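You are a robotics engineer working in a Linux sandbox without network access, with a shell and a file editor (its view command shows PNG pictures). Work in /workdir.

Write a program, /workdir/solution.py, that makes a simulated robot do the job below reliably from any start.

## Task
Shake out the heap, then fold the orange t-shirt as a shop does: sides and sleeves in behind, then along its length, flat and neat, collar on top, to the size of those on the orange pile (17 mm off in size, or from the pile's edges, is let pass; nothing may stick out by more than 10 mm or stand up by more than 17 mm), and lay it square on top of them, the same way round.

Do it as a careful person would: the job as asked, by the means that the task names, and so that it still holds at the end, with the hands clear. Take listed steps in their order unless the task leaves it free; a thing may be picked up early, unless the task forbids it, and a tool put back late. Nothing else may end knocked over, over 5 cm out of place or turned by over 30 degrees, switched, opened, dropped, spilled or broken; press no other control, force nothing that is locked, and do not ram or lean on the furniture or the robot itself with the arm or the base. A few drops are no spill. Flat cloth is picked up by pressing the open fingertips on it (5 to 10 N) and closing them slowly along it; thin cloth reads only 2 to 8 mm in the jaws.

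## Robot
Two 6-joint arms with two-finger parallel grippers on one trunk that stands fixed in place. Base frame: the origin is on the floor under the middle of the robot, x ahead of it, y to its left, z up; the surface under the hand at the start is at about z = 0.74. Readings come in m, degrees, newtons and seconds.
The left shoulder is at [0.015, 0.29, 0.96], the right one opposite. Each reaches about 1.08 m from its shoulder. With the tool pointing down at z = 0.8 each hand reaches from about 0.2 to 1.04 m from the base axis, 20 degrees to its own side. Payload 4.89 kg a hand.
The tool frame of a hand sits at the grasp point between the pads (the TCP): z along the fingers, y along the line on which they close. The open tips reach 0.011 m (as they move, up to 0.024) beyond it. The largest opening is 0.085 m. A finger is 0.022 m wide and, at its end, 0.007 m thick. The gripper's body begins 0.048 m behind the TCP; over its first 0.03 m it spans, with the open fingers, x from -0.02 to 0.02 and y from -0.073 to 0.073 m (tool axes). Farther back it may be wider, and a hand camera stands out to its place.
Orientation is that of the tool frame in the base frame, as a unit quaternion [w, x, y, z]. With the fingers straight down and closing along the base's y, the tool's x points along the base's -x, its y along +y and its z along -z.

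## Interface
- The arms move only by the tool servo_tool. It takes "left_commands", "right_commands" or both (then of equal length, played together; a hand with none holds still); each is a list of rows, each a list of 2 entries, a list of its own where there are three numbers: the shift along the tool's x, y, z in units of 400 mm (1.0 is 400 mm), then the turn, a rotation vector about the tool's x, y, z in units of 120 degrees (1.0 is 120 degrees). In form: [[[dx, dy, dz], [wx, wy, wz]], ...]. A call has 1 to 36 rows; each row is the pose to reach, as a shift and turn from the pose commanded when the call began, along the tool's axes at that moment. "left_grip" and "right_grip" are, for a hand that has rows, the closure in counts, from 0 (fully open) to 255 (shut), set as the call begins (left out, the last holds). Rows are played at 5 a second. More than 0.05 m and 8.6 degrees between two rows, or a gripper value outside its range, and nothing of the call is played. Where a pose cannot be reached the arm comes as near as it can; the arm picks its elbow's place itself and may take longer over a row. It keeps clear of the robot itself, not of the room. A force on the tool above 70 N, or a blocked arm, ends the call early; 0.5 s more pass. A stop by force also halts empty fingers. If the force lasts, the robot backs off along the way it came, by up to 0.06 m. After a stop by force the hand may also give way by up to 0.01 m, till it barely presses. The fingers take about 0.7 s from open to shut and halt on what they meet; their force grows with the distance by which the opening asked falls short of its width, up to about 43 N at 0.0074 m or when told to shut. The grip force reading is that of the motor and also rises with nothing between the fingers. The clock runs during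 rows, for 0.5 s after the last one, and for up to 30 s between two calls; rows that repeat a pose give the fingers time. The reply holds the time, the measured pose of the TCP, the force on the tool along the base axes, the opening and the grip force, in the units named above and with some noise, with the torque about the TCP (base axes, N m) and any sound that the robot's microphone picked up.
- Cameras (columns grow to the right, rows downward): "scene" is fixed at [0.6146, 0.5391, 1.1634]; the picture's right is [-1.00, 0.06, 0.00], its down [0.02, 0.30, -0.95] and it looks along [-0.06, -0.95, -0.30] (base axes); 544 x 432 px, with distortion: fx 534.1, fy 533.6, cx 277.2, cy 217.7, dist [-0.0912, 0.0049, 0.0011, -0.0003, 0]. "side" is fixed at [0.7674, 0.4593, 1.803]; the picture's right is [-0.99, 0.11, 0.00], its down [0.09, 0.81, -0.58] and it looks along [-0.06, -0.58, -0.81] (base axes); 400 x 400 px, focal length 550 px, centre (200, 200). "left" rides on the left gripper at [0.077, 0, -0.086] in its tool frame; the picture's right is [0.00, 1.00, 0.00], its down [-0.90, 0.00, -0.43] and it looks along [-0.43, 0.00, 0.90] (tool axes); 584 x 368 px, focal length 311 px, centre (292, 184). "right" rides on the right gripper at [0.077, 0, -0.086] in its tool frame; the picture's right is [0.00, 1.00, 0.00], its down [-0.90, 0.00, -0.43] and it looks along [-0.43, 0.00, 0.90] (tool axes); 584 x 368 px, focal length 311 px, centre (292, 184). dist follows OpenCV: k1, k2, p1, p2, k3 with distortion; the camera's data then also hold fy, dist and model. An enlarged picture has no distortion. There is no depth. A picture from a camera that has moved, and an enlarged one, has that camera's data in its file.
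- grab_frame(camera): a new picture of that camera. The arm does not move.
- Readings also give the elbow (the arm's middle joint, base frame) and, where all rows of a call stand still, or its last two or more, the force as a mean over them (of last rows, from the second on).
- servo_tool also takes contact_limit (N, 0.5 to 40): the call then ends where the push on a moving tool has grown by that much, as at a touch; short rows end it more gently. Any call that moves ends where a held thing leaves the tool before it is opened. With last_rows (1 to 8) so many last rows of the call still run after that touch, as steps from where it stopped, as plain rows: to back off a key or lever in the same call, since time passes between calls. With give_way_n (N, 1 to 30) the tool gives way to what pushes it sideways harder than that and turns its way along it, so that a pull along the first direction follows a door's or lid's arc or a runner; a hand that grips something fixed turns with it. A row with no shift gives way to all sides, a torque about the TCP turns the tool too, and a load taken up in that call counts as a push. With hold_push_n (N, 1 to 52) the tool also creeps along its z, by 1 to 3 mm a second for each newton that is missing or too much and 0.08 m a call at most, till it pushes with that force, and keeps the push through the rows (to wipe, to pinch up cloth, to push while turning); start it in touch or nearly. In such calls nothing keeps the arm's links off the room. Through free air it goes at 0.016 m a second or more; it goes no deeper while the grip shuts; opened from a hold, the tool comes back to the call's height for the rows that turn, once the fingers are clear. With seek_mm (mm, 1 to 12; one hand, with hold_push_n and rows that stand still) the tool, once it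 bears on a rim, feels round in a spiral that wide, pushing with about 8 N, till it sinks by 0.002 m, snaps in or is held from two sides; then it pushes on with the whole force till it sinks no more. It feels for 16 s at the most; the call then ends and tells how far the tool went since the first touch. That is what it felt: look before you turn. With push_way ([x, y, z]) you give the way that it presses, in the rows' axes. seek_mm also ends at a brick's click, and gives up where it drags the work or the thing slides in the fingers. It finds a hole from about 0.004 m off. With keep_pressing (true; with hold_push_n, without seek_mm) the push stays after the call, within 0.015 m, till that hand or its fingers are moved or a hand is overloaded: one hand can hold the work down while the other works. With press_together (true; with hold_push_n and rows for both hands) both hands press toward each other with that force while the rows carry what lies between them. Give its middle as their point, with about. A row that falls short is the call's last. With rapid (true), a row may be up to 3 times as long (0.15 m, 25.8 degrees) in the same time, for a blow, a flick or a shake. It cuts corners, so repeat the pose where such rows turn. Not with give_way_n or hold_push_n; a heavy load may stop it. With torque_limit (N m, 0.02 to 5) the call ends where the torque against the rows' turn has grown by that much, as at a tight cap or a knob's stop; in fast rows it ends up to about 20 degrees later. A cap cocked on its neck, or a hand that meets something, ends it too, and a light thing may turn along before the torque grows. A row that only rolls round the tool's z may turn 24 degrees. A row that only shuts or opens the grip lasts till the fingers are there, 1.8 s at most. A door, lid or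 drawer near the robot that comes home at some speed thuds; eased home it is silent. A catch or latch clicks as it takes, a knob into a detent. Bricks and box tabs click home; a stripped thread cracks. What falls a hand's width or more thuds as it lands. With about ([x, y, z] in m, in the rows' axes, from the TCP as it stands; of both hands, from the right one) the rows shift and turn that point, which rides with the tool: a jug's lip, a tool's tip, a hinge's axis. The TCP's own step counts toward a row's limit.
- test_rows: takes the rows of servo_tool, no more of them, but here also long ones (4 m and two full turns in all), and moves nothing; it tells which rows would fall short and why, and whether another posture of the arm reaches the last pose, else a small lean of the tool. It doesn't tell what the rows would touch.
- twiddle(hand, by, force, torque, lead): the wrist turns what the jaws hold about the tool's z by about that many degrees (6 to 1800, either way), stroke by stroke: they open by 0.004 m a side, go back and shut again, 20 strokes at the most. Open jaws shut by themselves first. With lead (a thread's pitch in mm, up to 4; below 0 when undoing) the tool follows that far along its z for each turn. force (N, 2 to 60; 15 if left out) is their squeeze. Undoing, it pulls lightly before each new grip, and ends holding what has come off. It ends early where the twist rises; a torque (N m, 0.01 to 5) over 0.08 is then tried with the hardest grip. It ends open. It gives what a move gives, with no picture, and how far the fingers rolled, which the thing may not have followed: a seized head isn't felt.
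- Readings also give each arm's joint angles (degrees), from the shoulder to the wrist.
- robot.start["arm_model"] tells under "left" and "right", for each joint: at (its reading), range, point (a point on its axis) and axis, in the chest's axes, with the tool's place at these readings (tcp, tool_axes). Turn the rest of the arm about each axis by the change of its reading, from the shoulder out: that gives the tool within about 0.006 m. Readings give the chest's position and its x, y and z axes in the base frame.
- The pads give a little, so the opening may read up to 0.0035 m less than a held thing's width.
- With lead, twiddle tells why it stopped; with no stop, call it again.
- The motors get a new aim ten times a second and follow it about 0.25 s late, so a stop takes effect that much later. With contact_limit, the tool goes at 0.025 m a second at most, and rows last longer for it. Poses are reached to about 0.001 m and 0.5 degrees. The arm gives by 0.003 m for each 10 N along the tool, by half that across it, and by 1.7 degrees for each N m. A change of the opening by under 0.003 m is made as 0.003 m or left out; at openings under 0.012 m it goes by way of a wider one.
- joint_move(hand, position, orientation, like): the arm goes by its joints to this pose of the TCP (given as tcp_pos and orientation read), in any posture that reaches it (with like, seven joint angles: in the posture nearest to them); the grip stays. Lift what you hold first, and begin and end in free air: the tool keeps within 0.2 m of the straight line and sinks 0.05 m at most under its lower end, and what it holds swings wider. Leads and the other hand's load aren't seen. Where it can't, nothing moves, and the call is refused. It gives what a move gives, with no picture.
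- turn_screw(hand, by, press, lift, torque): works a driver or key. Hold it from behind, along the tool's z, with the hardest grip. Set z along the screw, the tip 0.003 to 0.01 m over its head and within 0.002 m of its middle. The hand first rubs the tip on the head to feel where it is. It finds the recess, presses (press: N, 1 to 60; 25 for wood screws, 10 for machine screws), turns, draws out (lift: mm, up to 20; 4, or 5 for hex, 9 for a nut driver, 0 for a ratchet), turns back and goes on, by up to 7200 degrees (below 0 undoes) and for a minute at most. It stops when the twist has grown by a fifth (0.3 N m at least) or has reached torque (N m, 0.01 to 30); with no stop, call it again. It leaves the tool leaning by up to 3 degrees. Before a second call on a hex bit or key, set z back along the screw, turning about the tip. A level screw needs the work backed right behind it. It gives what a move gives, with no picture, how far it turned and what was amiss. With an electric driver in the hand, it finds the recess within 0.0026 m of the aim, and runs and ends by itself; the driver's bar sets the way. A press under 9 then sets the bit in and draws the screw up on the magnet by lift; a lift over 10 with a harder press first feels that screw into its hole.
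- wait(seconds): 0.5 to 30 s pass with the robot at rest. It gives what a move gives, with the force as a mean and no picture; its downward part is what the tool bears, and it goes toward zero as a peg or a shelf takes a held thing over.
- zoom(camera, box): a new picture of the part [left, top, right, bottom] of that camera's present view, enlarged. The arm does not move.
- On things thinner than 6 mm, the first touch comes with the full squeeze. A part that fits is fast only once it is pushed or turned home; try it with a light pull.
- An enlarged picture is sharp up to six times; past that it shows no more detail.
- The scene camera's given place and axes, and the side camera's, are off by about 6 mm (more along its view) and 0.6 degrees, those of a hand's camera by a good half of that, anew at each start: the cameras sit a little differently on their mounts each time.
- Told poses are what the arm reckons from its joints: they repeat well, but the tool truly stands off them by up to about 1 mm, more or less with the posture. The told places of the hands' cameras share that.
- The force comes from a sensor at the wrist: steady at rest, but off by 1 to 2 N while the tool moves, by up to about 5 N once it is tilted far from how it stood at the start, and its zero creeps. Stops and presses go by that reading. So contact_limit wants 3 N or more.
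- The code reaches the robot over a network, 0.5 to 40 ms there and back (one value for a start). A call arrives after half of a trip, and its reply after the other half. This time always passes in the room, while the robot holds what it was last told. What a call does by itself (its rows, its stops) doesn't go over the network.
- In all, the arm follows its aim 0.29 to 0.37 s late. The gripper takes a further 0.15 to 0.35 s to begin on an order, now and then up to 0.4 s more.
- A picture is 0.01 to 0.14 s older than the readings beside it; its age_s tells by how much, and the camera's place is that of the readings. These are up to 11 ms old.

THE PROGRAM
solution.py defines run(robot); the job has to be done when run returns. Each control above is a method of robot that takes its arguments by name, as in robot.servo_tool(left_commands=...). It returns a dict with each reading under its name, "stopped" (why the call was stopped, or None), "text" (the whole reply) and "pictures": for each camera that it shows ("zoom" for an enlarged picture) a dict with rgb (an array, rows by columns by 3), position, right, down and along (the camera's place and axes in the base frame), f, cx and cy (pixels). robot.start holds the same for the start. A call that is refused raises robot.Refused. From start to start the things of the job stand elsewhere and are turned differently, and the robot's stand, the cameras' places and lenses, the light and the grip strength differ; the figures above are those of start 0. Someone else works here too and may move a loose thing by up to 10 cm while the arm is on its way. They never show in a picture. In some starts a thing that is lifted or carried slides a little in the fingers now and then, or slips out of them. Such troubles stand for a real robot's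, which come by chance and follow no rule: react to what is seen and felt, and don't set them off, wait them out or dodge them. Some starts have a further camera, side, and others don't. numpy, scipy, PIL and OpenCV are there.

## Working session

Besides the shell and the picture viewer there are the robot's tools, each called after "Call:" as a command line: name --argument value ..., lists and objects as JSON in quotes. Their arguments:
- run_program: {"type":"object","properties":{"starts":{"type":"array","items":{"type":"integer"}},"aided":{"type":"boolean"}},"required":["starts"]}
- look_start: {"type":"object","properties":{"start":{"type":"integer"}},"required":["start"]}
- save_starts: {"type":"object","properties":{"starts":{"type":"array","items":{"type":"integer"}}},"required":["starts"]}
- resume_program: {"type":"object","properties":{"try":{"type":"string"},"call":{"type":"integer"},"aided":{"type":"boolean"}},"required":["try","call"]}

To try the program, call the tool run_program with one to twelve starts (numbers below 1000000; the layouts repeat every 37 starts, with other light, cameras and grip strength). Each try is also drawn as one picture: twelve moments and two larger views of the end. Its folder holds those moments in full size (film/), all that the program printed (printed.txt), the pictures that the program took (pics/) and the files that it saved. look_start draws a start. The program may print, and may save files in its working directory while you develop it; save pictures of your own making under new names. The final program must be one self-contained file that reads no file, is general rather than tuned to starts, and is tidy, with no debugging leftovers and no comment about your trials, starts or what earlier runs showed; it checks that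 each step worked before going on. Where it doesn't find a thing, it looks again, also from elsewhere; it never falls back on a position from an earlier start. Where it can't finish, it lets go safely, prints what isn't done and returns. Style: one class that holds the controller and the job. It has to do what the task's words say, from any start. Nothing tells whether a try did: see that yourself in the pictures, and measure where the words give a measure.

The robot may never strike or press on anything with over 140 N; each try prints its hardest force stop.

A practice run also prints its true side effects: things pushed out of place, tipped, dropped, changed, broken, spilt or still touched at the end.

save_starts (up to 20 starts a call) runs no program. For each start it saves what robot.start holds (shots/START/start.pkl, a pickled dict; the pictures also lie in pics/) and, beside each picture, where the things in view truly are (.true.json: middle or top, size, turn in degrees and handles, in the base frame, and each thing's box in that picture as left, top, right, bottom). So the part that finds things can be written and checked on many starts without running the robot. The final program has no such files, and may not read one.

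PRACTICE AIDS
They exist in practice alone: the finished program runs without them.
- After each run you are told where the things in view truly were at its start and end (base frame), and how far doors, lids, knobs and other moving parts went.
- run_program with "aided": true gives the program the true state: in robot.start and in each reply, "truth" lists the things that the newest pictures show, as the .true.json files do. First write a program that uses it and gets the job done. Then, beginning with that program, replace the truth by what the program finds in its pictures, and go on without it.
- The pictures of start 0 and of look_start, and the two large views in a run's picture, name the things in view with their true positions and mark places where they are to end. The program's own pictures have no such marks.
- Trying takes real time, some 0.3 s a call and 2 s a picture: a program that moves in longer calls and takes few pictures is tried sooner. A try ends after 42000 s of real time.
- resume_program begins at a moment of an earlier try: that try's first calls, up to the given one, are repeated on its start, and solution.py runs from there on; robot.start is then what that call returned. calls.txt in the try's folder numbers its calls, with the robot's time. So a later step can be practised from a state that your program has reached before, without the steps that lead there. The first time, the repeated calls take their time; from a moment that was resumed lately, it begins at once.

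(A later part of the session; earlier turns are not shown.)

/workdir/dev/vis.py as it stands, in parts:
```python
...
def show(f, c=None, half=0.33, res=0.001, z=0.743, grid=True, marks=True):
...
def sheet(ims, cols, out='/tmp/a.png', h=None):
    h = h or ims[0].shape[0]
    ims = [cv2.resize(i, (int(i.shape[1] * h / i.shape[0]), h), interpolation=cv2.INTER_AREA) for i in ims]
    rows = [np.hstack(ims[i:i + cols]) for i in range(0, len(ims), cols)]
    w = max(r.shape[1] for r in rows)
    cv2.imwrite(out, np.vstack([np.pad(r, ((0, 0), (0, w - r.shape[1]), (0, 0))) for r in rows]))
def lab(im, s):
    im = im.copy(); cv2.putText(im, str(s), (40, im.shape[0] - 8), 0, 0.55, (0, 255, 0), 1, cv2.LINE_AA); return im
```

View /tmp/a.png

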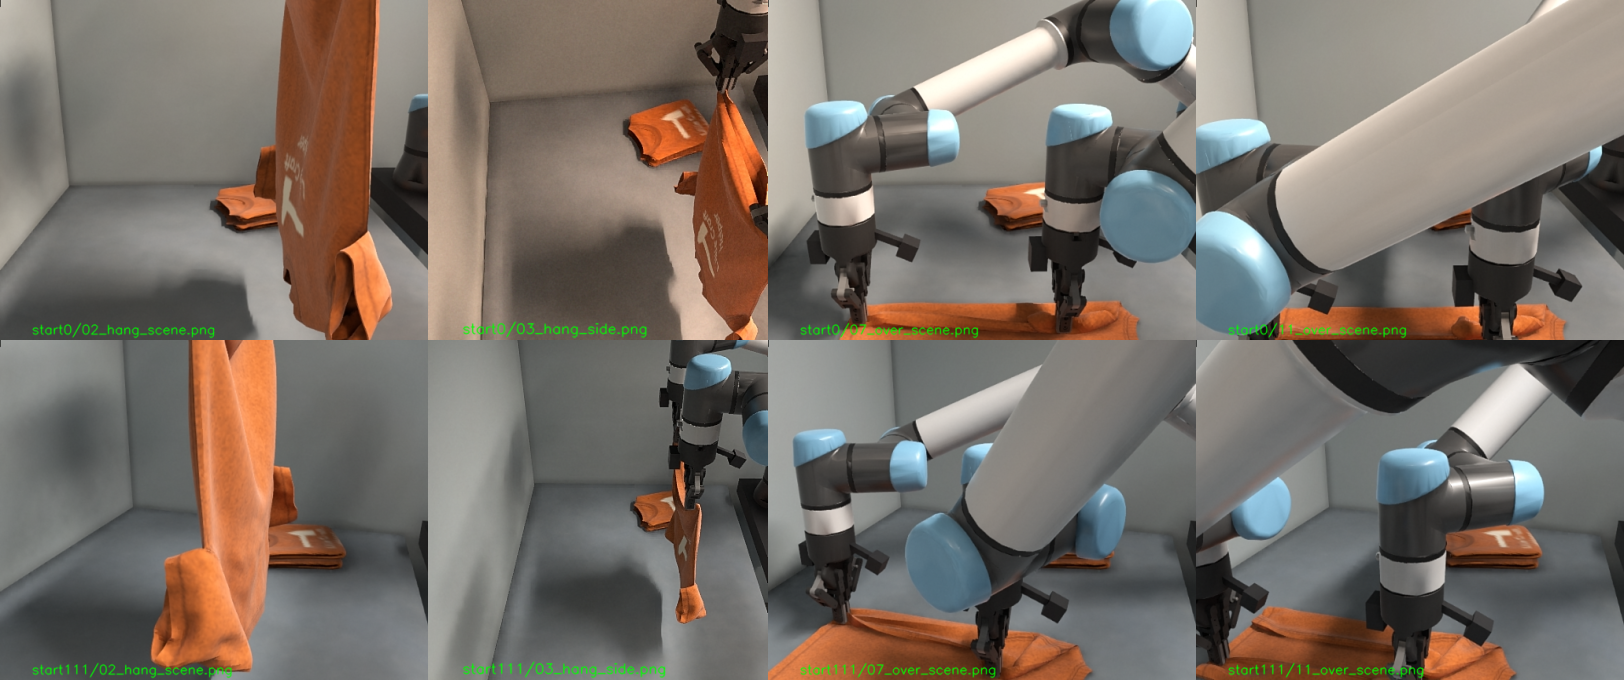

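```bash
cd /workdir; python3 -c "
import sys; sys.path.insert(0,'dev')
from vis import *
ims=[]
for i in (0,74,111):
    ims+=[cv2.imread(glob.glob(f'runs/007_start{i}/*flatz*.png')[0])[0:200,100:500], cv2.imread(glob.glob(f'runs/007_start{i}/*flat_scene.png')[0])[282:,194:]]
sheet(ims,2,h=300)"
```

```text
(no output)
```

View /tmp/a.png

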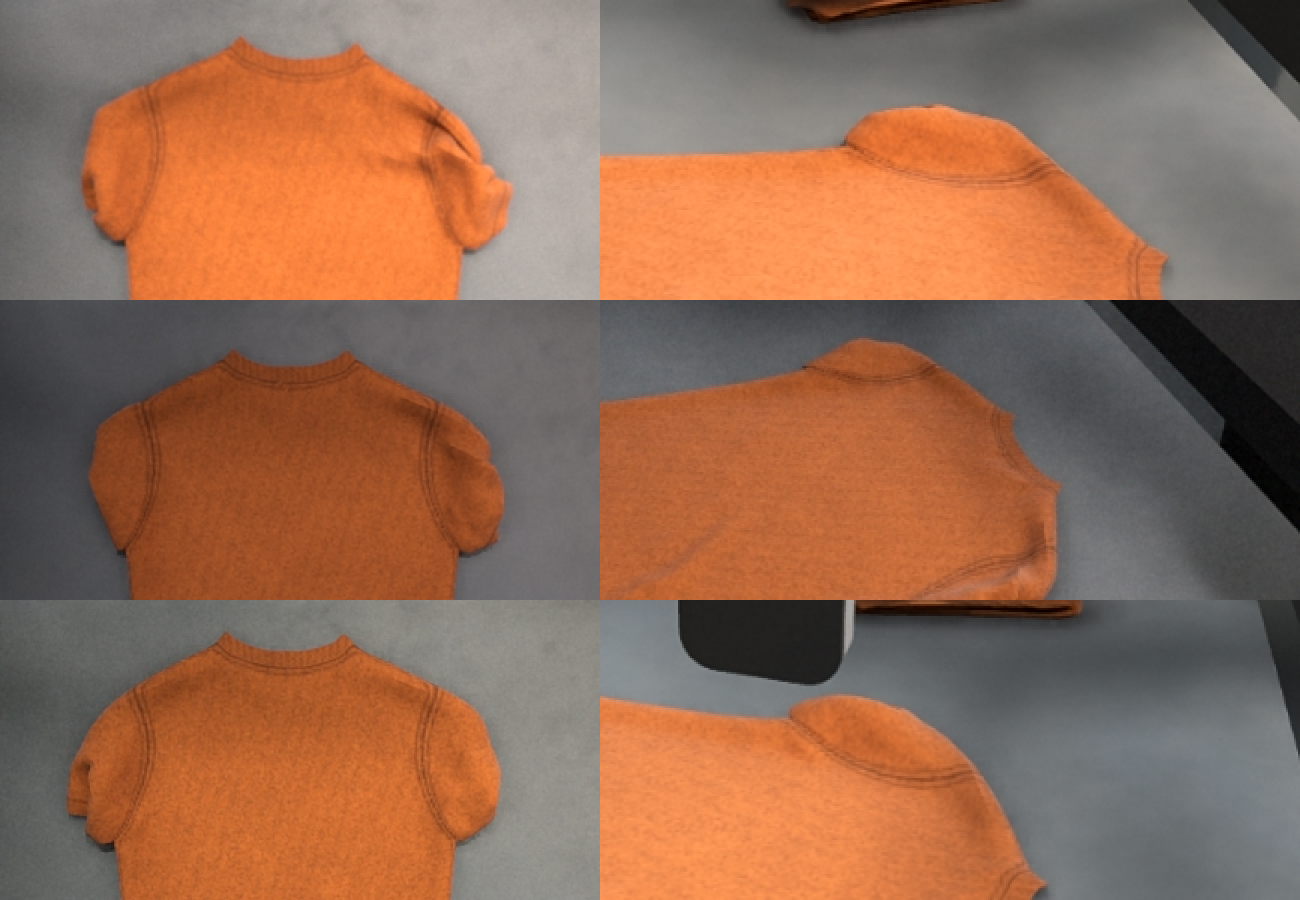

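```bash
cd /workdir; ls; ls dev runs | head -80; cat dev/base.py dev/common.py
```

```text
dev
pics
runs
shots
solution.py
start0
dev:
base.py
common.py
e1.py
e2.py
e3.py
e4.py
kin.py
kinpart.py
mock.py
vis.py

runs:
002_start1
004_start0
005_start1
005_start10
005_start13
005_start2
005_start26
005_start3
005_start4
005_start5
005_start6
005_start7
005_start8
005_start9
006_start0
006_start111
006_start148
006_start185
006_start37
006_start74
007_start0
007_start111
007_start148
007_start185
007_start37
007_start74
import time, pickle, os
_LOG = open('log.txt', 'a')
def log(*a):
    print(*a, file=_LOG, flush=True)
def startno():
    import re
    m = re.search(r'start(\d+)', os.getcwd())
    return int(m.group(1)) if m else -1
import numpy as np, cv2
from scipy.spatial.transform import Rotation as Rot, Slerp

DOWN = np.diag([-1.0, 1.0, -1.0])
def ori(yaw=0.0, pitch=0.0, roll=0.0):
    """pitch>0: fingers lean forward (+x); roll>0: fingers lean to +y (before yaw)."""
    return Rot.from_euler('z', yaw, degrees=True).as_matrix() @ Rot.from_euler('x', roll, degrees=True).as_matrix() @ Rot.from_euler('y', -pitch, degrees=True).as_matrix() @ DOWN

class Base:
    def __init__(s, robot):
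        s.r = robot; s.last = robot.start; s.n = 0; s.log = []; s.t0 = time.time(); s.truth = robot.start.get('truth')
    def pose(s, h):
        q = s.last[h + '_orientation']
        return np.array(s.last[h + '_tcp_pos'], float), Rot.from_quat([q[1], q[2], q[3], q[0]]).as_matrix()
    def note(s, r, tag):
        s.last = r
        o = ' '.join('%s %s o%.4f F%s' % (h[0], np.round(r[h + '_tcp_pos'], 4).tolist(), r[h + '_opening'], r[h + '_ft_force']) for h in ('left', 'right'))
        log('[%s] t=%.1f real=%.0f %s stop=%s' % (tag, r['time_s'], time.time() - s.t0, o, r['stopped']))
        return r
    def rows(s, h, poses):
        p0, R0 = s.pose(h)
        return [[(R0.T @ (np.asarray(p) - p0) / 0.4).tolist(), (Rot.from_matrix(R0.T @ R).as_rotvec(degrees=True) / 120).tolist()] for p, R in poses]
    def play(s, paths, grip=None, tag='play', **kw):
        n = max(len(v) for v in paths.values())
        paths = {h: list(v) + [v[-1]] * (n - len(v)) for h, v in paths.items()}
        for i in range(0, n, 36):
            a = {h + '_commands': s.rows(h, v[i:i + 36]) for h, v in paths.items()}
            if grip and i == 0:
                a.update({h + '_grip': int(g) for h, g in grip.items()})
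            r = s.note(s.r.servo_tool(**a, **kw), tag)
            if r['stopped']: break
        return r
    def line(s, start, ways, step=0.04, turn=7.5):
        """ways: list of {hand:(p,R)}; returns synchronous paths"""
        cur = dict(start); out = {h: [] for h in cur}
        for w in ways:
            w = {h: (np.asarray(w[h][0], float), cur[h][1] if w[h][1] is None else w[h][1]) if h in w else cur[h] for h in cur}
            n = 1
            for h in cur:
                n = max(n, int(np.ceil(np.linalg.norm(w[h][0] - cur[h][0]) / step)), int(np.ceil(np.degrees(Rot.from_matrix(cur[h][1].T @ w[h][1]).magnitude()) / turn)))
            for h in cur:
                rv = Rot.from_matrix(cur[h][1].T @ w[h][1]).as_rotvec()
                for k in range(1, n + 1):
                    out[h].append((cur[h][0] + (w[h][0] - cur[h][0]) * k / n, cur[h][1] @ Rot.from_rotvec(rv * k / n).as_matrix()))
            cur = w
        return out
    def go(s, *ways, step=0.04, turn=7.5, grip=None, hold=0, tag='go', **kw):
        hs = sorted({h for w in ways for h in w})
        P = s.line({h: s.pose(h) for h in hs}, ways, step, turn)
        for h in P: P[h] += [P[h][-1]] * hold
        return s.play(P, grip, tag, **kw)
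    def grip(s, n=1, tag='grip', kw=None, **g):
        return s.play({h: [s.pose(h)] * n for h in g}, g, tag, **(kw or {}))
    def snap(s, cam, name=None, box=None):
        r = s.r.grab_frame(camera=cam) if box is None else s.r.zoom(camera=cam, box=box)
        p = r['pictures'][cam if box is None else 'zoom']
        s.n += 1
        name = '%02d_%s_%s' % (s.n, name or '', cam)
        cv2.imwrite(name + '.png', p['rgb'][:, :, ::-1])
        pickle.dump({'pic': p, 'truth': r.get('truth'), 'state': {k: v for k, v in s.last.items() if k not in ('pictures',)}}, open(name + '.pkl', 'wb'))
        log('snap', name, [(t['own_corners'], t['neck'], t['lies_open'], t['top_z']) for t in (r.get('truth') or []) if t.get('name') == 'orange t-shirt'])
        s.truth = r.get('truth') or s.truth
        return p

    def shirt(s):
        return [t for t in s.truth if t['name'] == 'orange t-shirt'][0]
def campose(c, yaw=0, pitch=-14):
    R = ori(yaw, pitch)
    return np.array(c) - R @ np.array([0.077, 0, -0.086]), R
def counts(w):
    return int(np.clip(round(255 * (1 - w / 0.085)), 0, 255))
def V(*a): return np.array(a, float)
import itertools
H = ('left', 'right')
def wrap(a): return (a + 180) % 360 - 180
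def yaw_of(d):
    """yaw at which the jaws close along d"""
    return wrap(np.degrees(np.arctan2(d[1], d[0])) - 90)
def pinch(s, pts, w=0.04, push=7, hover=0.88):
    s.go({h: ([*p, hover], ori(y)) for h, (p, y) in pts.items()}, {h: ([*p, 0.777], ori(y)) for h, (p, y) in pts.items()}, grip={h: counts(w) for h in pts}, tag='above', step=0.048, turn=8.4)
    s.go({h: ([*p, 0.767], ori(y)) for h, (p, y) in pts.items()}, hold=2, hold_push_n=push, tag='press')
    s.grip(3, kw=dict(hold_push_n=push), **{h: 255 for h in pts})
def top(s, c, name, z=1.34):
    s.go({'right': campose([c[0] - 0.13, c[1], z], 0, -11), 'left': ([0.4, 0.45, 1.1], ori())}, grip={'left': 0, 'right': 0}, step=0.048, turn=8.4, hold=1, tag='look')
    s.snap('right', name); s.snap('right', name + 'z', [112, 20, 472, 300]); s.snap('scene', name)
def release(s, hands, w=0.04, up=0.1):
    s.play({h: [s.pose(h)] * 4 + [(s.pose(h)[0] + [0, 0, up * k / 3], s.pose(h)[1]) for k in (1, 2, 3)] for h in hands}, {h: counts(w) for h in hands}, tag='release')
def two(x, z, half, y, yl=0, yr=0):
    return {'left': ([x, y + half, z], ori(yl)), 'right': ([x, y - half, z], ori(yr))}
def step1(s):
    T = s.shirt(); oc = np.array(T['own_corners'])[:, :2]
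    A = (oc[3] + [-0.015, 0.01], 45); B = (oc[2] + [0.012, 0.008], 58)
    pinch(s, {'left': A, 'right': B}, w=0.045, hover=0.92)
    s.go({'left': ([*A[0] + [-0.02, 0.04], 0.9], None), 'right': ([*B[0] + [0, -0.02], 0.9], None)}, two(0.7, 1.17, 0.21, 0.06), two(0.74, 1.12, 0.21, 0.06), two(0.42, 0.78, 0.21, 0.06), tag='lay1', step=0.048)
    release(s, H)
    s.snap('scene', 'lay1')
```

```bash
cd /workdir; cat dev/kinpart.py dev/e4.py dev/vis.py dev/mock.py /tmp/t.py
```

```text
def arm(h, p, R):
    sg = 1 if h == 'right' else -1
    S = np.array([0.06, -0.42 * sg, 0.96]); z = R[:, 2]; p = np.asarray(p, float)
    W = p - 0.242 * z; d = W - S
    a = np.arctan2(d[1], d[0]) - sg * np.arcsin(min(1, 0.134 / np.hypot(d[0], d[1])))
    e = np.array([np.cos(a), np.sin(a), 0]); n = sg * np.array([-e[1], e[0], 0])
    a5 = np.cross(z, n) * sg; a5 /= np.linalg.norm(a5)
    P4 = W - 0.1 * a5 - 0.127 * n
    r, hh = (P4 - S) @ e, P4[2] - S[2]; L = np.hypot(r, hh)
    q = np.arctan2(hh, r) + np.arccos(np.clip((0.425**2 + L * L - 0.392**2) / (2 * 0.425 * L), -1, 1))
    E = S + 0.425 * (np.cos(q) * e + [0, 0, np.sin(q)])
    cam = p + R @ [0.077, 0, -0.086]
    caps = [(S + 0.138 * n, E + 0.138 * n, 0.055), (E + 0.15 * n, E, 0.06), (E, P4, 0.042), (P4 - 0.02 * n, P4 + 0.127 * n, 0.045), (P4 + 0.127 * n - 0.02 * a5, W, 0.045), (W - 0.02 * z, p - 0.11 * z, 0.045), (cam, cam - 0.01 * z, 0.028),
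            (p - 0.06 * z - 0.04 * R[:, 1], p - 0.06 * z + 0.04 * R[:, 1], 0.025), (p - 0.06 * z, p + 0.01 * z, 0.02)]
    return 0.817 - L, caps
def pts(caps):
    t = np.linspace(0, 1, 12)[:, None]
    return np.vstack([a + t * (b - a) for a, b, r in caps]), np.repeat([r for a, b, r in caps], 12)
def check(L, Rr):
    ml, cl = arm('left', *L); mr, cr = arm('right', *Rr)
    (A, ra), (B, rb) = pts(cl), pts(cr)
    return ml, mr, (np.linalg.norm(A[:, None] - B[None], axis=2) - ra[:, None] - rb[None]).min()
def best_yaws(paths, y0):
    """paths {hand: [pos]}, y0 {hand: yaw}; flips by 180 for clearance"""
    best = None
    for f in itertools.product((0, 180), repeat=2):
        y = {h: wrap(y0[h] + k) for h, k in zip(H, f)}
        if max(abs(v) for v in y.values()) > 150: continue
        c = min(check((a, ori(y['left'])), (b, ori(y['right'])))[2] for a, b in zip(paths['left'], paths['right']))
        c = min(c, 0.06) - 1e-4 * sum(abs(v) for v in y.values())
        if best is None or c > best[0]: best = (c, y)
    return best[1]
def run(robot):
    s = Base(robot); v = startno() // 37
    step1(s)
    oc = np.array(s.shirt()['own_corners'])[:, :2]
    a, b = (oc[0], oc[1]) if oc[0][1] > oc[1][1] else (oc[1], oc[0])
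    e = (a - b) / np.linalg.norm(a - b); n = V(e[1], -e[0])
    if v % 2 == 0:
        pts = {'left': (a - 0.012 * e, wrap(yaw_of(n))), 'right': (b + 0.012 * e, wrap(yaw_of(-n)))}; yl, yr = -90, 90
    else:
        pts = {'left': (a - 0.01 * n, yaw_of(e)), 'right': (b - 0.01 * n, yaw_of(e))}; yl, yr = 0, 0
    pinch(s, pts)
    half = np.linalg.norm(pts['left'][0] - pts['right'][0]) / 2 - (0.002 if v % 2 == 0 else 0.018)
    T = lambda x, z: two(x, z, half, 0.07, yl, yr)
    s.go(T(0.66, 0.9), T(0.5, 1.27), tag='lift2', step=0.048)
    if v in (0, 1, 2):
        P = [T(0.5, z) for z in (1.2, 1.2, 1.29, 1.29, 1.2, 1.2, 1.27, 1.27)]
        s.play({h: [p[h] for p in P] for h in H}, rapid=True, tag='shake')
    for c in ('scene', 'side'): s.snap(c, 'hang')
    if v in (0, 1):
        s.go(T(0.32, 1.22), T(0.79, 0.775), tag='lay2')
    elif v in (2, 3):
        s.go(T(0.25, 1.2), T(0.4, 1.08), T(0.7, 0.8), T(0.79, 0.775), tag='lay2')
    elif v == 4:
        P = [T(x, z) for x, z in ((0.6, 1.25), (0.68, 1.2), (0.68, 1.2), (0.55, 1.2), (0.41, 1.2), (0.41, 1.2), (0.5, 1.08), (0.6, 0.97), (0.68, 0.86), (0.75, 0.8), (0.79, 0.78), (0.79, 0.775))]
        s.play({h: [p[h] for p in P] for h in H}, rapid=True, tag='fling')
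    else:
        s.go(T(0.3, 1.25), hold=2, tag='pre')
        s.go(T(0.79, 0.775), step=0.1, rapid=True, hold=1, tag='lay2')
    release(s, H)
    top(s, (0.6, 0.07), 'flat')
    oc = np.array(s.shirt()['own_corners'])[:, :2]; neck = np.array(s.shirt()['neck'][:2])
    o = (oc[0] + oc[1]) / 2; u = (neck - o) / np.linalg.norm(neck - o); lat = V(u[1], -u[0])
    f = 0.0925
    for sg in (-1, 1):
        out = sg * lat
        hem = max(oc[:2], key=lambda p: p @ out); cuff = max(oc[2:], key=lambda p: p @ out)
        hh, hs = ('left', 'right') if out[1] > 0 else ('right', 'left')
        along = v in (1, 4)
        G = {hh: hem + 0.012 * u, hs: cuff}
        if v == 2: G[hs] = o + u * 0.355 + out * 0.16
        if along: G[hh] = hem - 0.01 * out; G[hs] = cuff - 0.015 * out
        if v == 5: G = {hh: cuff}
        ends = {}; arcs = {}
        for h, g in G.items():
            isa = along or (v == 2 and h == hs)
            sin = (g - o) @ out - (0 if isa else 0.02)
            land = g + out * (2 * f + 0.005 - sin - (g - o) @ out)
            r = sin - f
            arcs[h] = [V(*(g + (land - g) * (1 - np.cos(t)) / 2), 0.768 + 0.008 * t / np.pi + 0.85 * r * np.sin(t)) for t in np.linspace(0, np.pi, 13)[1:]]
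        y0 = {h: yaw_of(u if along or (v == 2 and h == hs) else out) for h in G}
        y = best_yaws(arcs, y0) if len(G) == 2 else {h: (y0[h] + 90) % 180 - 90 for h in G}
        s.go({'left': ([0.5, 0.35, 1.0], None), 'right': ([0.5, -0.2, 1.0], None)}, step=0.048, tag='apart')
        pinch(s, {h: (G[h], y[h]) for h in G})
        s.play({h: [(p, ori(y[h])) for p in arcs[h]] for h in G}, tag='fold')
        s.snap('scene', 'over')
        release(s, list(G))
        top(s, (0.6, 0.07), 'side')
import numpy as np, cv2, pickle, glob
def project(pic, P):
    d = np.asarray(P, float) - pic['position']
    z = d @ pic['along']
    return np.stack([pic['cx'] + pic['f'] * (d @ pic['right']) / z, pic['cy'] + pic.get('fy', pic['f']) * (d @ pic['down']) / z], -1)
def onplane(pic, uv, z):
    uv = np.asarray(uv, float)
    d = pic['along'] + ((uv[..., :1] - pic['cx']) * pic['right'] + (uv[..., 1:] - pic['cy']) * pic['down']) / pic['f']
    return pic['position'] + d * ((z - pic['position'][2]) / d[..., 2:])
def ortho(pic, x0, y0, nx, ny, res=0.001, z=0.743):
    X, Y = np.meshgrid(x0 + res * np.arange(nx), y0 + res * np.arange(ny), indexing='ij')
    uv = (project(pic, np.stack([X, Y, np.full_like(X, z)], -1)) - 0.5).astype(np.float32)
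    return cv2.remap(pic['rgb'], uv[..., 0], uv[..., 1], cv2.INTER_LINEAR)
def show(f, c=None, half=0.33, res=0.001, z=0.743, grid=True, marks=True):
    d = pickle.load(open(f, 'rb')); pic = d['pic']
    t = [t for t in (d['truth'] or []) if t['name'] == 'orange t-shirt']
    if c is None: c = t[0]['centre']
    n = int(2 * half / res); x0, y0 = round(c[0] - half, 2), round(c[1] - half, 2)
    im = ortho(pic, x0, y0, n, n, res, z)[:, :, ::-1].copy()
    if grid:
        for k in range(-20, 30):
            v = k * 0.05
            r, q = int(round((v - x0) / res)), int(round((v - y0) / res))
            if 0 <= r < n: cv2.line(im, (0, r), (8, r), (255, 255, 255)); cv2.putText(im, '%.2f' % v, (9, r + 4), 0, 0.35, (255, 255, 255))
            if 0 <= q < n: cv2.line(im, (q, 0), (q, 8), (255, 255, 255)); cv2.putText(im, '%.2f' % v, (q - 14, 20), 0, 0.33, (255, 255, 255))
    if t and marks:
        for i, p in enumerate(t[0]['own_corners'] + [t[0]['neck']]):
            q = (int((p[1] - y0) / res), int((p[0] - x0) / res)); cv2.circle(im, q, 3, (255, 255, 0), -1); cv2.putText(im, str(i), (q[0] + 4, q[1]), 0, 0.45, (255, 255, 0))
    return im
def sheet(ims, cols, out='/tmp/a.png', h=None):
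    h = h or ims[0].shape[0]
    ims = [cv2.resize(i, (int(i.shape[1] * h / i.shape[0]), h), interpolation=cv2.INTER_AREA) for i in ims]
    rows = [np.hstack(ims[i:i + cols]) for i in range(0, len(ims), cols)]
    w = max(r.shape[1] for r in rows)
    cv2.imwrite(out, np.vstack([np.pad(r, ((0, 0), (0, w - r.shape[1]), (0, 0))) for r in rows]))
def lab(im, s):
    im = im.copy(); cv2.putText(im, str(s), (40, im.shape[0] - 8), 0, 0.55, (0, 255, 0), 1, cv2.LINE_AA); return im
"""Kinematic stand-in for the robot: checks row limits, reach and clearance of a program offline."""
import sys, os, pickle, json, numpy as np
from scipy.spatial.transform import Rotation as Rot
sys.path.insert(0, '/workdir/dev'); import kin
class Mock:
    class Refused(Exception): pass
    def __init__(s, truths=None, start=0):
        s.start = pickle.load(open(f'/workdir/shots/{start}/start.pkl', 'rb'))
        s.start['truth'] = json.load(open(f'/workdir/shots/{start}/pics/000_scene.true.json'))['things']
        s.st = dict(s.start); s.truths = truths or (lambda m: m.start['truth']); s.k = 0
        s.P = {h: (np.array(s.st[h + '_tcp_pos']), Rot.from_quat(np.roll(s.st[h + '_orientation'], -1)).as_matrix()) for h in ('left', 'right')}
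    def servo_tool(s, rapid=False, **a):
        P0 = dict(s.P); n = len(a.get('left_commands') or a['right_commands']); assert n <= 36; worst = np.full(3, 9.0); s.k += 1
        for i in range(n):
            for h in P0:
                if h + '_commands' in a:
                    d, w = a[h + '_commands'][i]
                    q = (P0[h][0] + P0[h][1] @ np.array(d) * 0.4, P0[h][1] @ Rot.from_rotvec(np.array(w) * 120, degrees=True).as_matrix())
                    k = 3 if rapid else 1
                    if np.linalg.norm(q[0] - s.P[h][0]) > 0.05 * k or np.degrees(Rot.from_matrix(q[1].T @ s.P[h][1]).magnitude()) > 8.6 * k: print('TOO LONG call', s.k, h, i, q[0], s.P[h][0])
                    s.P[h] = q
            worst = np.minimum(worst, kin.check(s.P['left'], s.P['right']))
        if worst.min() < 0.03: print('tight call', s.k, worst.round(3), s.P['left'][0].round(2), s.P['right'][0].round(2))
        s.st = dict(s.st); s.st['time_s'] += 0.2 * n + 0.5
        for h in P0:
            s.st[h + '_tcp_pos'] = s.P[h][0].tolist(); s.st[h + '_orientation'] = np.roll(Rot.from_matrix(s.P[h][1]).as_quat(), 1).tolist()
            if h + '_grip' in a: s.st[h + '_opening'] = max(0.004, 0.085 * (1 - a[h + '_grip'] / 255))
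        return s.st
    def grab_frame(s, camera): return dict(s.st, truth=s.truths(s))
    def zoom(s, camera, box): return dict(s.st, truth=s.truths(s), pictures={'zoom': s.st['pictures'][camera]})
    def wait(s, seconds): return s.st
import sys, os; sys.path.insert(0,'/workdir/dev')
from mock import Mock
def truths(m):
    if m.k<8: oc=[[0.71,0.19,0.75],[0.70,-0.12,0.75],[0.41,-0.16,0.75],[0.43,0.26,0.75]]
    else: oc=[[0.79,0.225,0.75],[0.79,-0.085,0.75],[0.45,-0.16,0.75],[0.45,0.30,0.75]]
    return [dict(name='orange t-shirt',own_corners=oc,neck=[0.39,0.07,0.75],lies_open=1,top_z=1)]
for v in range(6):
    d=f'/tmp/mock/start{v*37}'; os.makedirs(d,exist_ok=True); os.chdir(d)
    g={}; exec(open('/workdir/solution.py').read(),g); m=Mock(truths); g['run'](m); print(v,'time',m.st['time_s'])
```

```bash
cd /workdir; ls runs/007_start0 runs/006_start0 runs/006_start74; cat dev/e2.py dev/e3.py; cat shots/0/pics/000_scene.true.json | head -c 3500
```

```text
runs/006_start0:
01_pinched_scene.pkl
01_pinched_scene.png
02_pinched_right.pkl
02_pinched_right.png
03_pinched_left.pkl
03_pinched_left.png
04_hang_scene.pkl
04_hang_scene.png
05_hang_side.pkl
05_hang_side.png
06_hang_left.pkl
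06_hang_left.png
07_hang_right.pkl
07_hang_right.png
08_shaken_side.pkl
08_shaken_side.png
09_shaken_left.pkl
09_shaken_left.png
10_shaken_right.pkl
10_shaken_right.png
11_laid_scene.pkl
11_laid_scene.png
12_flat_right.pkl
12_flat_right.png
13_flatz_right.pkl
13_flatz_right.png
14_flat_scene.pkl
14_flat_scene.png
calls.txt
film
film.png
log.txt
pics
printed.txt
solution.py

runs/006_start74:
01_pinched_scene.pkl
01_pinched_scene.png
02_pinched_right.pkl
02_pinched_right.png
03_hang_scene.pkl
03_hang_scene.png
04_hang_side.pkl
04_hang_side.png
05_hang_left.pkl
05_hang_left.png
06_hang_right.pkl
06_hang_right.png
07_laid_scene.pkl
07_laid_scene.png
08_flat_right.pkl
08_flat_right.png
09_flatz_right.pkl
09_flatz_right.png
10_flat_scene.pkl
10_flat_scene.png
calls.txt
film
film.png
log.txt
pics
printed.txt
solution.py

runs/007_start0:
01_lay1_scene.pkl
01_lay1_scene.png
02_hang_scene.pkl
02_hang_scene.png
03_hang_side.pkl
03_hang_side.png
04_flat_right.pkl
04_flat_right.png
05_flatz_right.pkl
05_flatz_right.png
06_flat_scene.pkl
06_flat_scene.png
07_over_scene.pkl
07_over_scene.png
08_side_right.pkl
08_side_right.png
09_sidez_right.pkl
09_sidez_right.png
10_side_scene.pkl
10_side_scene.png
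11_over_scene.pkl
11_over_scene.png
12_side_right.pkl
12_side_right.png
13_sidez_right.pkl
13_sidez_right.png
14_side_scene.pkl
14_side_scene.png
calls.txt
film
film.png
log.txt
pics
printed.txt
solution.py
def campose(c, yaw=0, pitch=-14):
    R = ori(yaw, pitch)
    return np.array(c) - R @ np.array([0.077, 0, -0.086]), R
def run(robot):
    import os
    s = Base(robot)
    print('WALL', time.time(), os.getcwd(), os.cpu_count())
    r = s.go({'left': campose([0.45, 0.3, 1.35]), 'right': campose([0.5, -0.3, 1.36], 0, -18)}, hold=1)
    s.snap('right', 'survey'); s.snap('left', 'survey')
    T = robot.start['truth']
    h = [t for t in T if t['name'] == 'orange t-shirt'][0]['centre']
    p = [t for t in T if t['name'] != 'orange t-shirt'][0]['centre']
    s.go({'right': campose([p[0], p[1], 1.2])}, hold=1)
    s.snap('right', 'pile'); s.snap('right', 'pilez', [142, 0, 442, 225])
    s.go({'right': campose([h[0] - 0.05, h[1], 1.2], 0, -8)}, hold=1)
    s.snap('right', 'heap'); s.snap('right', 'heapz', [172, 20, 412, 220])
    print('WALL', time.time())
def pinch(s, pts, w=0.045, mode='hold', push=7):
    """pts: {hand: (xy, yaw)}"""
    s.go({h: ([*p, 0.92], ori(y)) for h, (p, y) in pts.items()}, {h: ([*p, 0.775], ori(y)) for h, (p, y) in pts.items()}, grip={h: counts(w) for h in pts}, tag='above')
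    if mode == 'hold':
        s.go({h: ([*p, 0.765], ori(y)) for h, (p, y) in pts.items()}, hold=3, hold_push_n=push, tag='press')
        s.grip(3, kw=dict(hold_push_n=push), **{h: 255 for h in pts})
    else:
        s.go({h: ([*p, 0.762], ori(y)) for h, (p, y) in pts.items()}, hold=1, tag='press')
        s.grip(**{h: 255 for h in pts})
    log(s.last['text'])
def top(s, c, name):
    s.go({'right': campose([c[0] - 0.12, c[1], 1.36], 0, -14), 'left': ([0.4, 0.62, 1.1], ori())}, grip={'left': 0, 'right': 0}, step=0.05, hold=1, tag='look')
    s.snap('right', name); s.snap('right', name + 'z', [112, 20, 472, 300]); s.snap('scene', name)
def run(robot):
    s = Base(robot); v = startno() // 37
    T = s.shirt(); oc = np.array(T['own_corners'])[:, :2]; neck = np.array(T['neck'][:2])
    A = (oc[3] + [-0.015, 0.01], 45); B = (oc[2] + [0.012, 0.008], 58)
    if v in (0, 1, 5):
        if v == 1: B = (oc[2] + [0.008, 0.018], -32)
        pinch(s, {'left': A, 'right': B}, mode='pos' if v == 1 else 'hold')
        s.snap('scene', 'pinched'); s.snap('right', 'pinched'); s.snap('left', 'pinched')
        yw = 0 if v != 1 else 60
        def two(x, z, half=0.21, y=0.05): return {'left': ([x, y + half, z], ori(yw)), 'right': ([x, y - half, z], ori(-yw))}
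        s.go({'left': ([*A[0] + [-0.02, 0.04], 0.9], None), 'right': ([*B[0] + [0, -0.02], 0.9], None)}, two(0.62, 1.2), tag='lift')
        for c in ('scene', 'side', 'left', 'right'): s.snap(c, 'hang')
        if v == 0:
            P = [two(0.62, z) for z in (1.13, 1.13, 1.22, 1.22, 1.13, 1.13, 1.22, 1.22, 1.2)]
        elif v == 5:
            P = [two(x, z) for x, z in ((0.52, 1.18), (0.45, 1.15), (0.45, 1.15), (0.57, 1.2), (0.68, 1.2), (0.68, 1.2), (0.56, 1.16), (0.5, 1.15), (0.62, 1.2), (0.62, 1.2))]
        if v != 1:
            s.play({h: [p[h] for p in P] for h in ('left', 'right')}, rapid=True, tag='shake')
            for c in ('side', 'left', 'right'): s.snap(c, 'shaken')
            s.go(two(0.78, 1.13), two(0.5, 0.85), two(0.36, 0.78), tag='lay')
        else:
            s.go(two(0.38, 1.15), two(0.66, 0.85), two(0.8, 0.78), tag='lay')
        s.snap('scene', 'laid')
        s.grip(left=counts(0.05), right=counts(0.05))
        s.go({h: (s.pose(h)[0] + [0, 0, 0.1], None) for h in ('left', 'right')}, tag='up')
        top(s, (0.58, 0.05), 'flat')
    else:
        s.go({'left': ([0.45, 0.5, 1.0], ori(-90, 50))}, step=0.05)
        P = {2: B, 3: A, 4: (neck + [0.0, 0.0], 90)}[v]
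        pinch(s, {'right': P}, w=0.045 if v != 3 else 0.035)
        s.snap('scene', 'pinched'); s.snap('right', 'pinched')
        s.go({'right': ([*P[0], 0.95], None)}, {'right': ([0.52, -0.1, 1.33], ori())}, hold=3, tag='lift')
        for c in ('scene', 'side', 'left', 'right'): s.snap(c, 'hang')
        s.go({'left': ([0.4, 0.65, 1.1], ori()), 'right': ([0.55, -0.15, 1.27], None)}, {'right': ([0.6, 0.2, 0.88], None)}, {'right': ([0.6, 0.36, 0.78], None)}, tag='lay')
        s.snap('scene', 'laid')
        s.grip(right=counts(0.05))
        s.go({'right': (s.pose('right')[0] + [0, 0, 0.1], None)}, tag='up')
        top(s, (0.6, 0.08), 'flat')
{"time_s": 0.0, "things": [{"name": "orange t-shirt", "centre": [0.712, -0.095, 0.772], "corners": [[0.604, -0.06, 0.744], [0.777, -0.204, 0.748], [0.816, -0.123, 0.742], [0.626, -0.008, 0.743]], "top_z": 0.851, "own_corners": [[0.634, -0.112, 0.741], [0.704, -0.092, 0.741], [0.775, -0.185, 0.741], [0.646, -0.027, 0.741]], "lies_open": 0.2, "neck": [0.798, -0.105, 0.745], "box": [115, 286, 269, 401]}, {"name": "folded orange t-shirt", "centre": [0.467, -0.394, 0.771], "size": [0.189, 0.229, 0.021], "yaw": -74.0, "tilt": 0, "foot_top_z": [0.761, 0.782], "box": [274, 231, 407, 282]}, {"name": "folded orange t-shirt", "centre": [0.476, -0.382, 0.75], "size": [0.189, 0.229, 0.021], "yaw": -77.0, "tilt": 0, "foot_top_z": [0.738, 0.762], "box": [272, 255, 405, 294]}]}
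```

View /workdir/start0/pics/000_side.png

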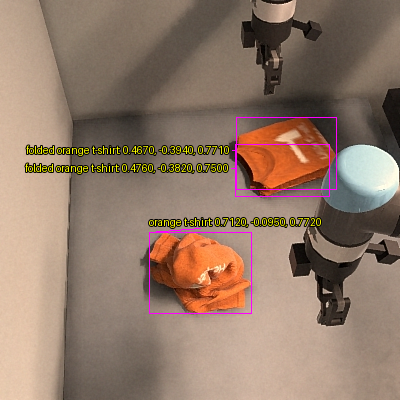

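```bash
cd /workdir; cat > /tmp/s.py <<'E'
import sys; sys.path.insert(0,'/workdir/dev')
from vis import *
ims=[]
for s in (0,37,185):
    f=glob.glob(f'/workdir/runs/006_start{s}/*_flat_right.pkl')[0]; ims.append(lab(show(f),s))
for s in (0,74,148):
    f=glob.glob(f'/workdir/runs/007_start{s}/*_flat_right.pkl')[0]; ims.append(lab(show(f),'7_%d'%s))
sheet(ims,3,h=560)
E
python /tmp/s.py
```

```text
(no output)
```

View /tmp/a.png

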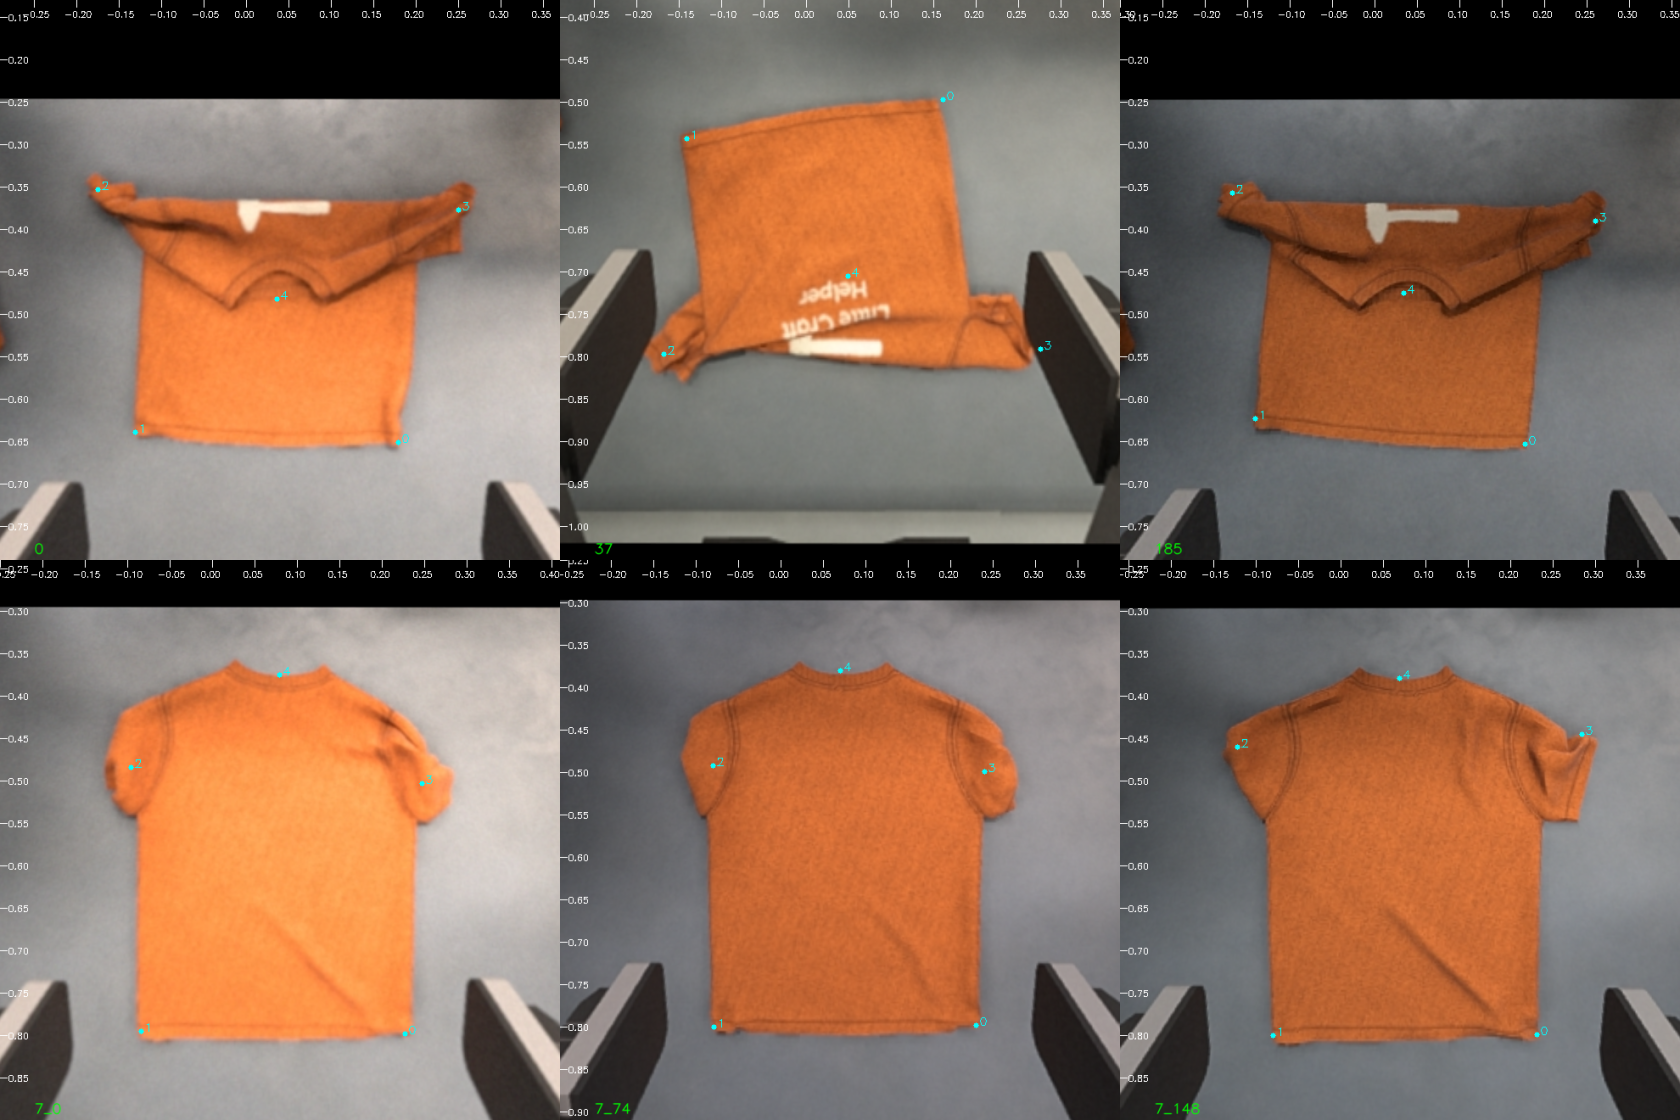

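```bash
cd /workdir; cat > /tmp/s.py <<'E'
import sys; sys.path.insert(0,'/workdir/dev')
from vis import *
ims=[cv2.imread(f) for f in ['runs/007_start0/02_hang_scene.png','runs/007_start0/03_hang_side.png','runs/007_start0/06_flat_scene.png','runs/006_start37/%s'%[g.split('/')[-1] for g in glob.glob('runs/006_start37/*flat_scene.png')][0],'runs/006_start0/04_hang_scene.png','runs/006_start0/05_hang_side.png']]
sheet(ims,3,h=430)
E
python /tmp/s.py; cat runs/006_start37/log.txt | cut -c1-220 | tail -12
```

```text
snap 04_hang_scene [([[0.601, 0.139, 0.868], [0.607, -0.138, 0.933], [0.622, -0.162, 1.172], [0.623, 0.268, 1.155]], [0.635, 0.038, 1.069], 0.18, 1.197)]
snap 05_hang_side [([[0.602, 0.139, 0.868], [0.61, -0.138, 0.933], [0.622, -0.162, 1.172], [0.623, 0.268, 1.156]], [0.634, 0.038, 1.069], 0.18, 1.197)]
snap 06_hang_left [([[0.607, 0.139, 0.868], [0.613, -0.139, 0.934], [0.622, -0.162, 1.172], [0.623, 0.268, 1.156]], [0.633, 0.038, 1.069], 0.18, 1.197)]
snap 07_hang_right [([[0.61, 0.138, 0.868], [0.614, -0.139, 0.934], [0.622, -0.162, 1.172], [0.623, 0.268, 1.155]], [0.633, 0.038, 1.069], 0.18, 1.197)]
[lay] t=16.8 real=425 l [0.7999, 0.2605, 0.7803] o0.0021 F[-0.4, -0.6, -0.2] r [0.7985, -0.1599, 0.7794] o0.0039 F[-0.2, 0.5, -0.5] stop=None
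snap 08_laid_scene [([[0.498, 0.162, 0.745], [0.543, -0.141, 0.751], [0.799, -0.162, 0.754], [0.791, 0.277, 0.749]], [0.708, 0.051, 0.748], 0.68, 0.779)]
[grip] t=18.6 real=460 l [0.7999, 0.2606, 0.78] o0.0501 F[-0.6, -0.2, -0.4] r [0.7986, -0.1599, 0.7791] o0.0495 F[0.0, -0.1, 0.2] stop=None
[up] t=19.9 real=474 l [0.8004, 0.2604, 0.8803] o0.0501 F[-0.1, 0.0, -0.4] r [0.7986, -0.16, 0.8795] o0.0495 F[-0.1, 0.0, -0.3] stop=None
[look] t=23.4 real=481 l [0.3985, 0.6194, 1.0988] o0.0852 F[0.6, -0.2, 0.0] r [0.5135, 0.0496, 1.2584] o0.0852 F[0.5, 0.1, -0.7] stop=None
snap 09_flat_right [([[0.498, 0.162, 0.745], [0.543, -0.141, 0.751], [0.797, -0.167, 0.747], [0.791, 0.276, 0.741]], [0.706, 0.05, 0.743], 0.69, 0.777)]
snap 10_flatz_right [([[0.498, 0.162, 0.745], [0.543, -0.141, 0.751], [0.797, -0.167, 0.747], [0.791, 0.276, 0.741]], [0.706, 0.05, 0.743], 0.69, 0.777)]
snap 11_flat_scene [([[0.498, 0.162, 0.745], [0.543, -0.141, 0.751], [0.797, -0.167, 0.747], [0.791, 0.276, 0.741]], [0.706, 0.05, 0.743], 0.69, 0.777)]
```

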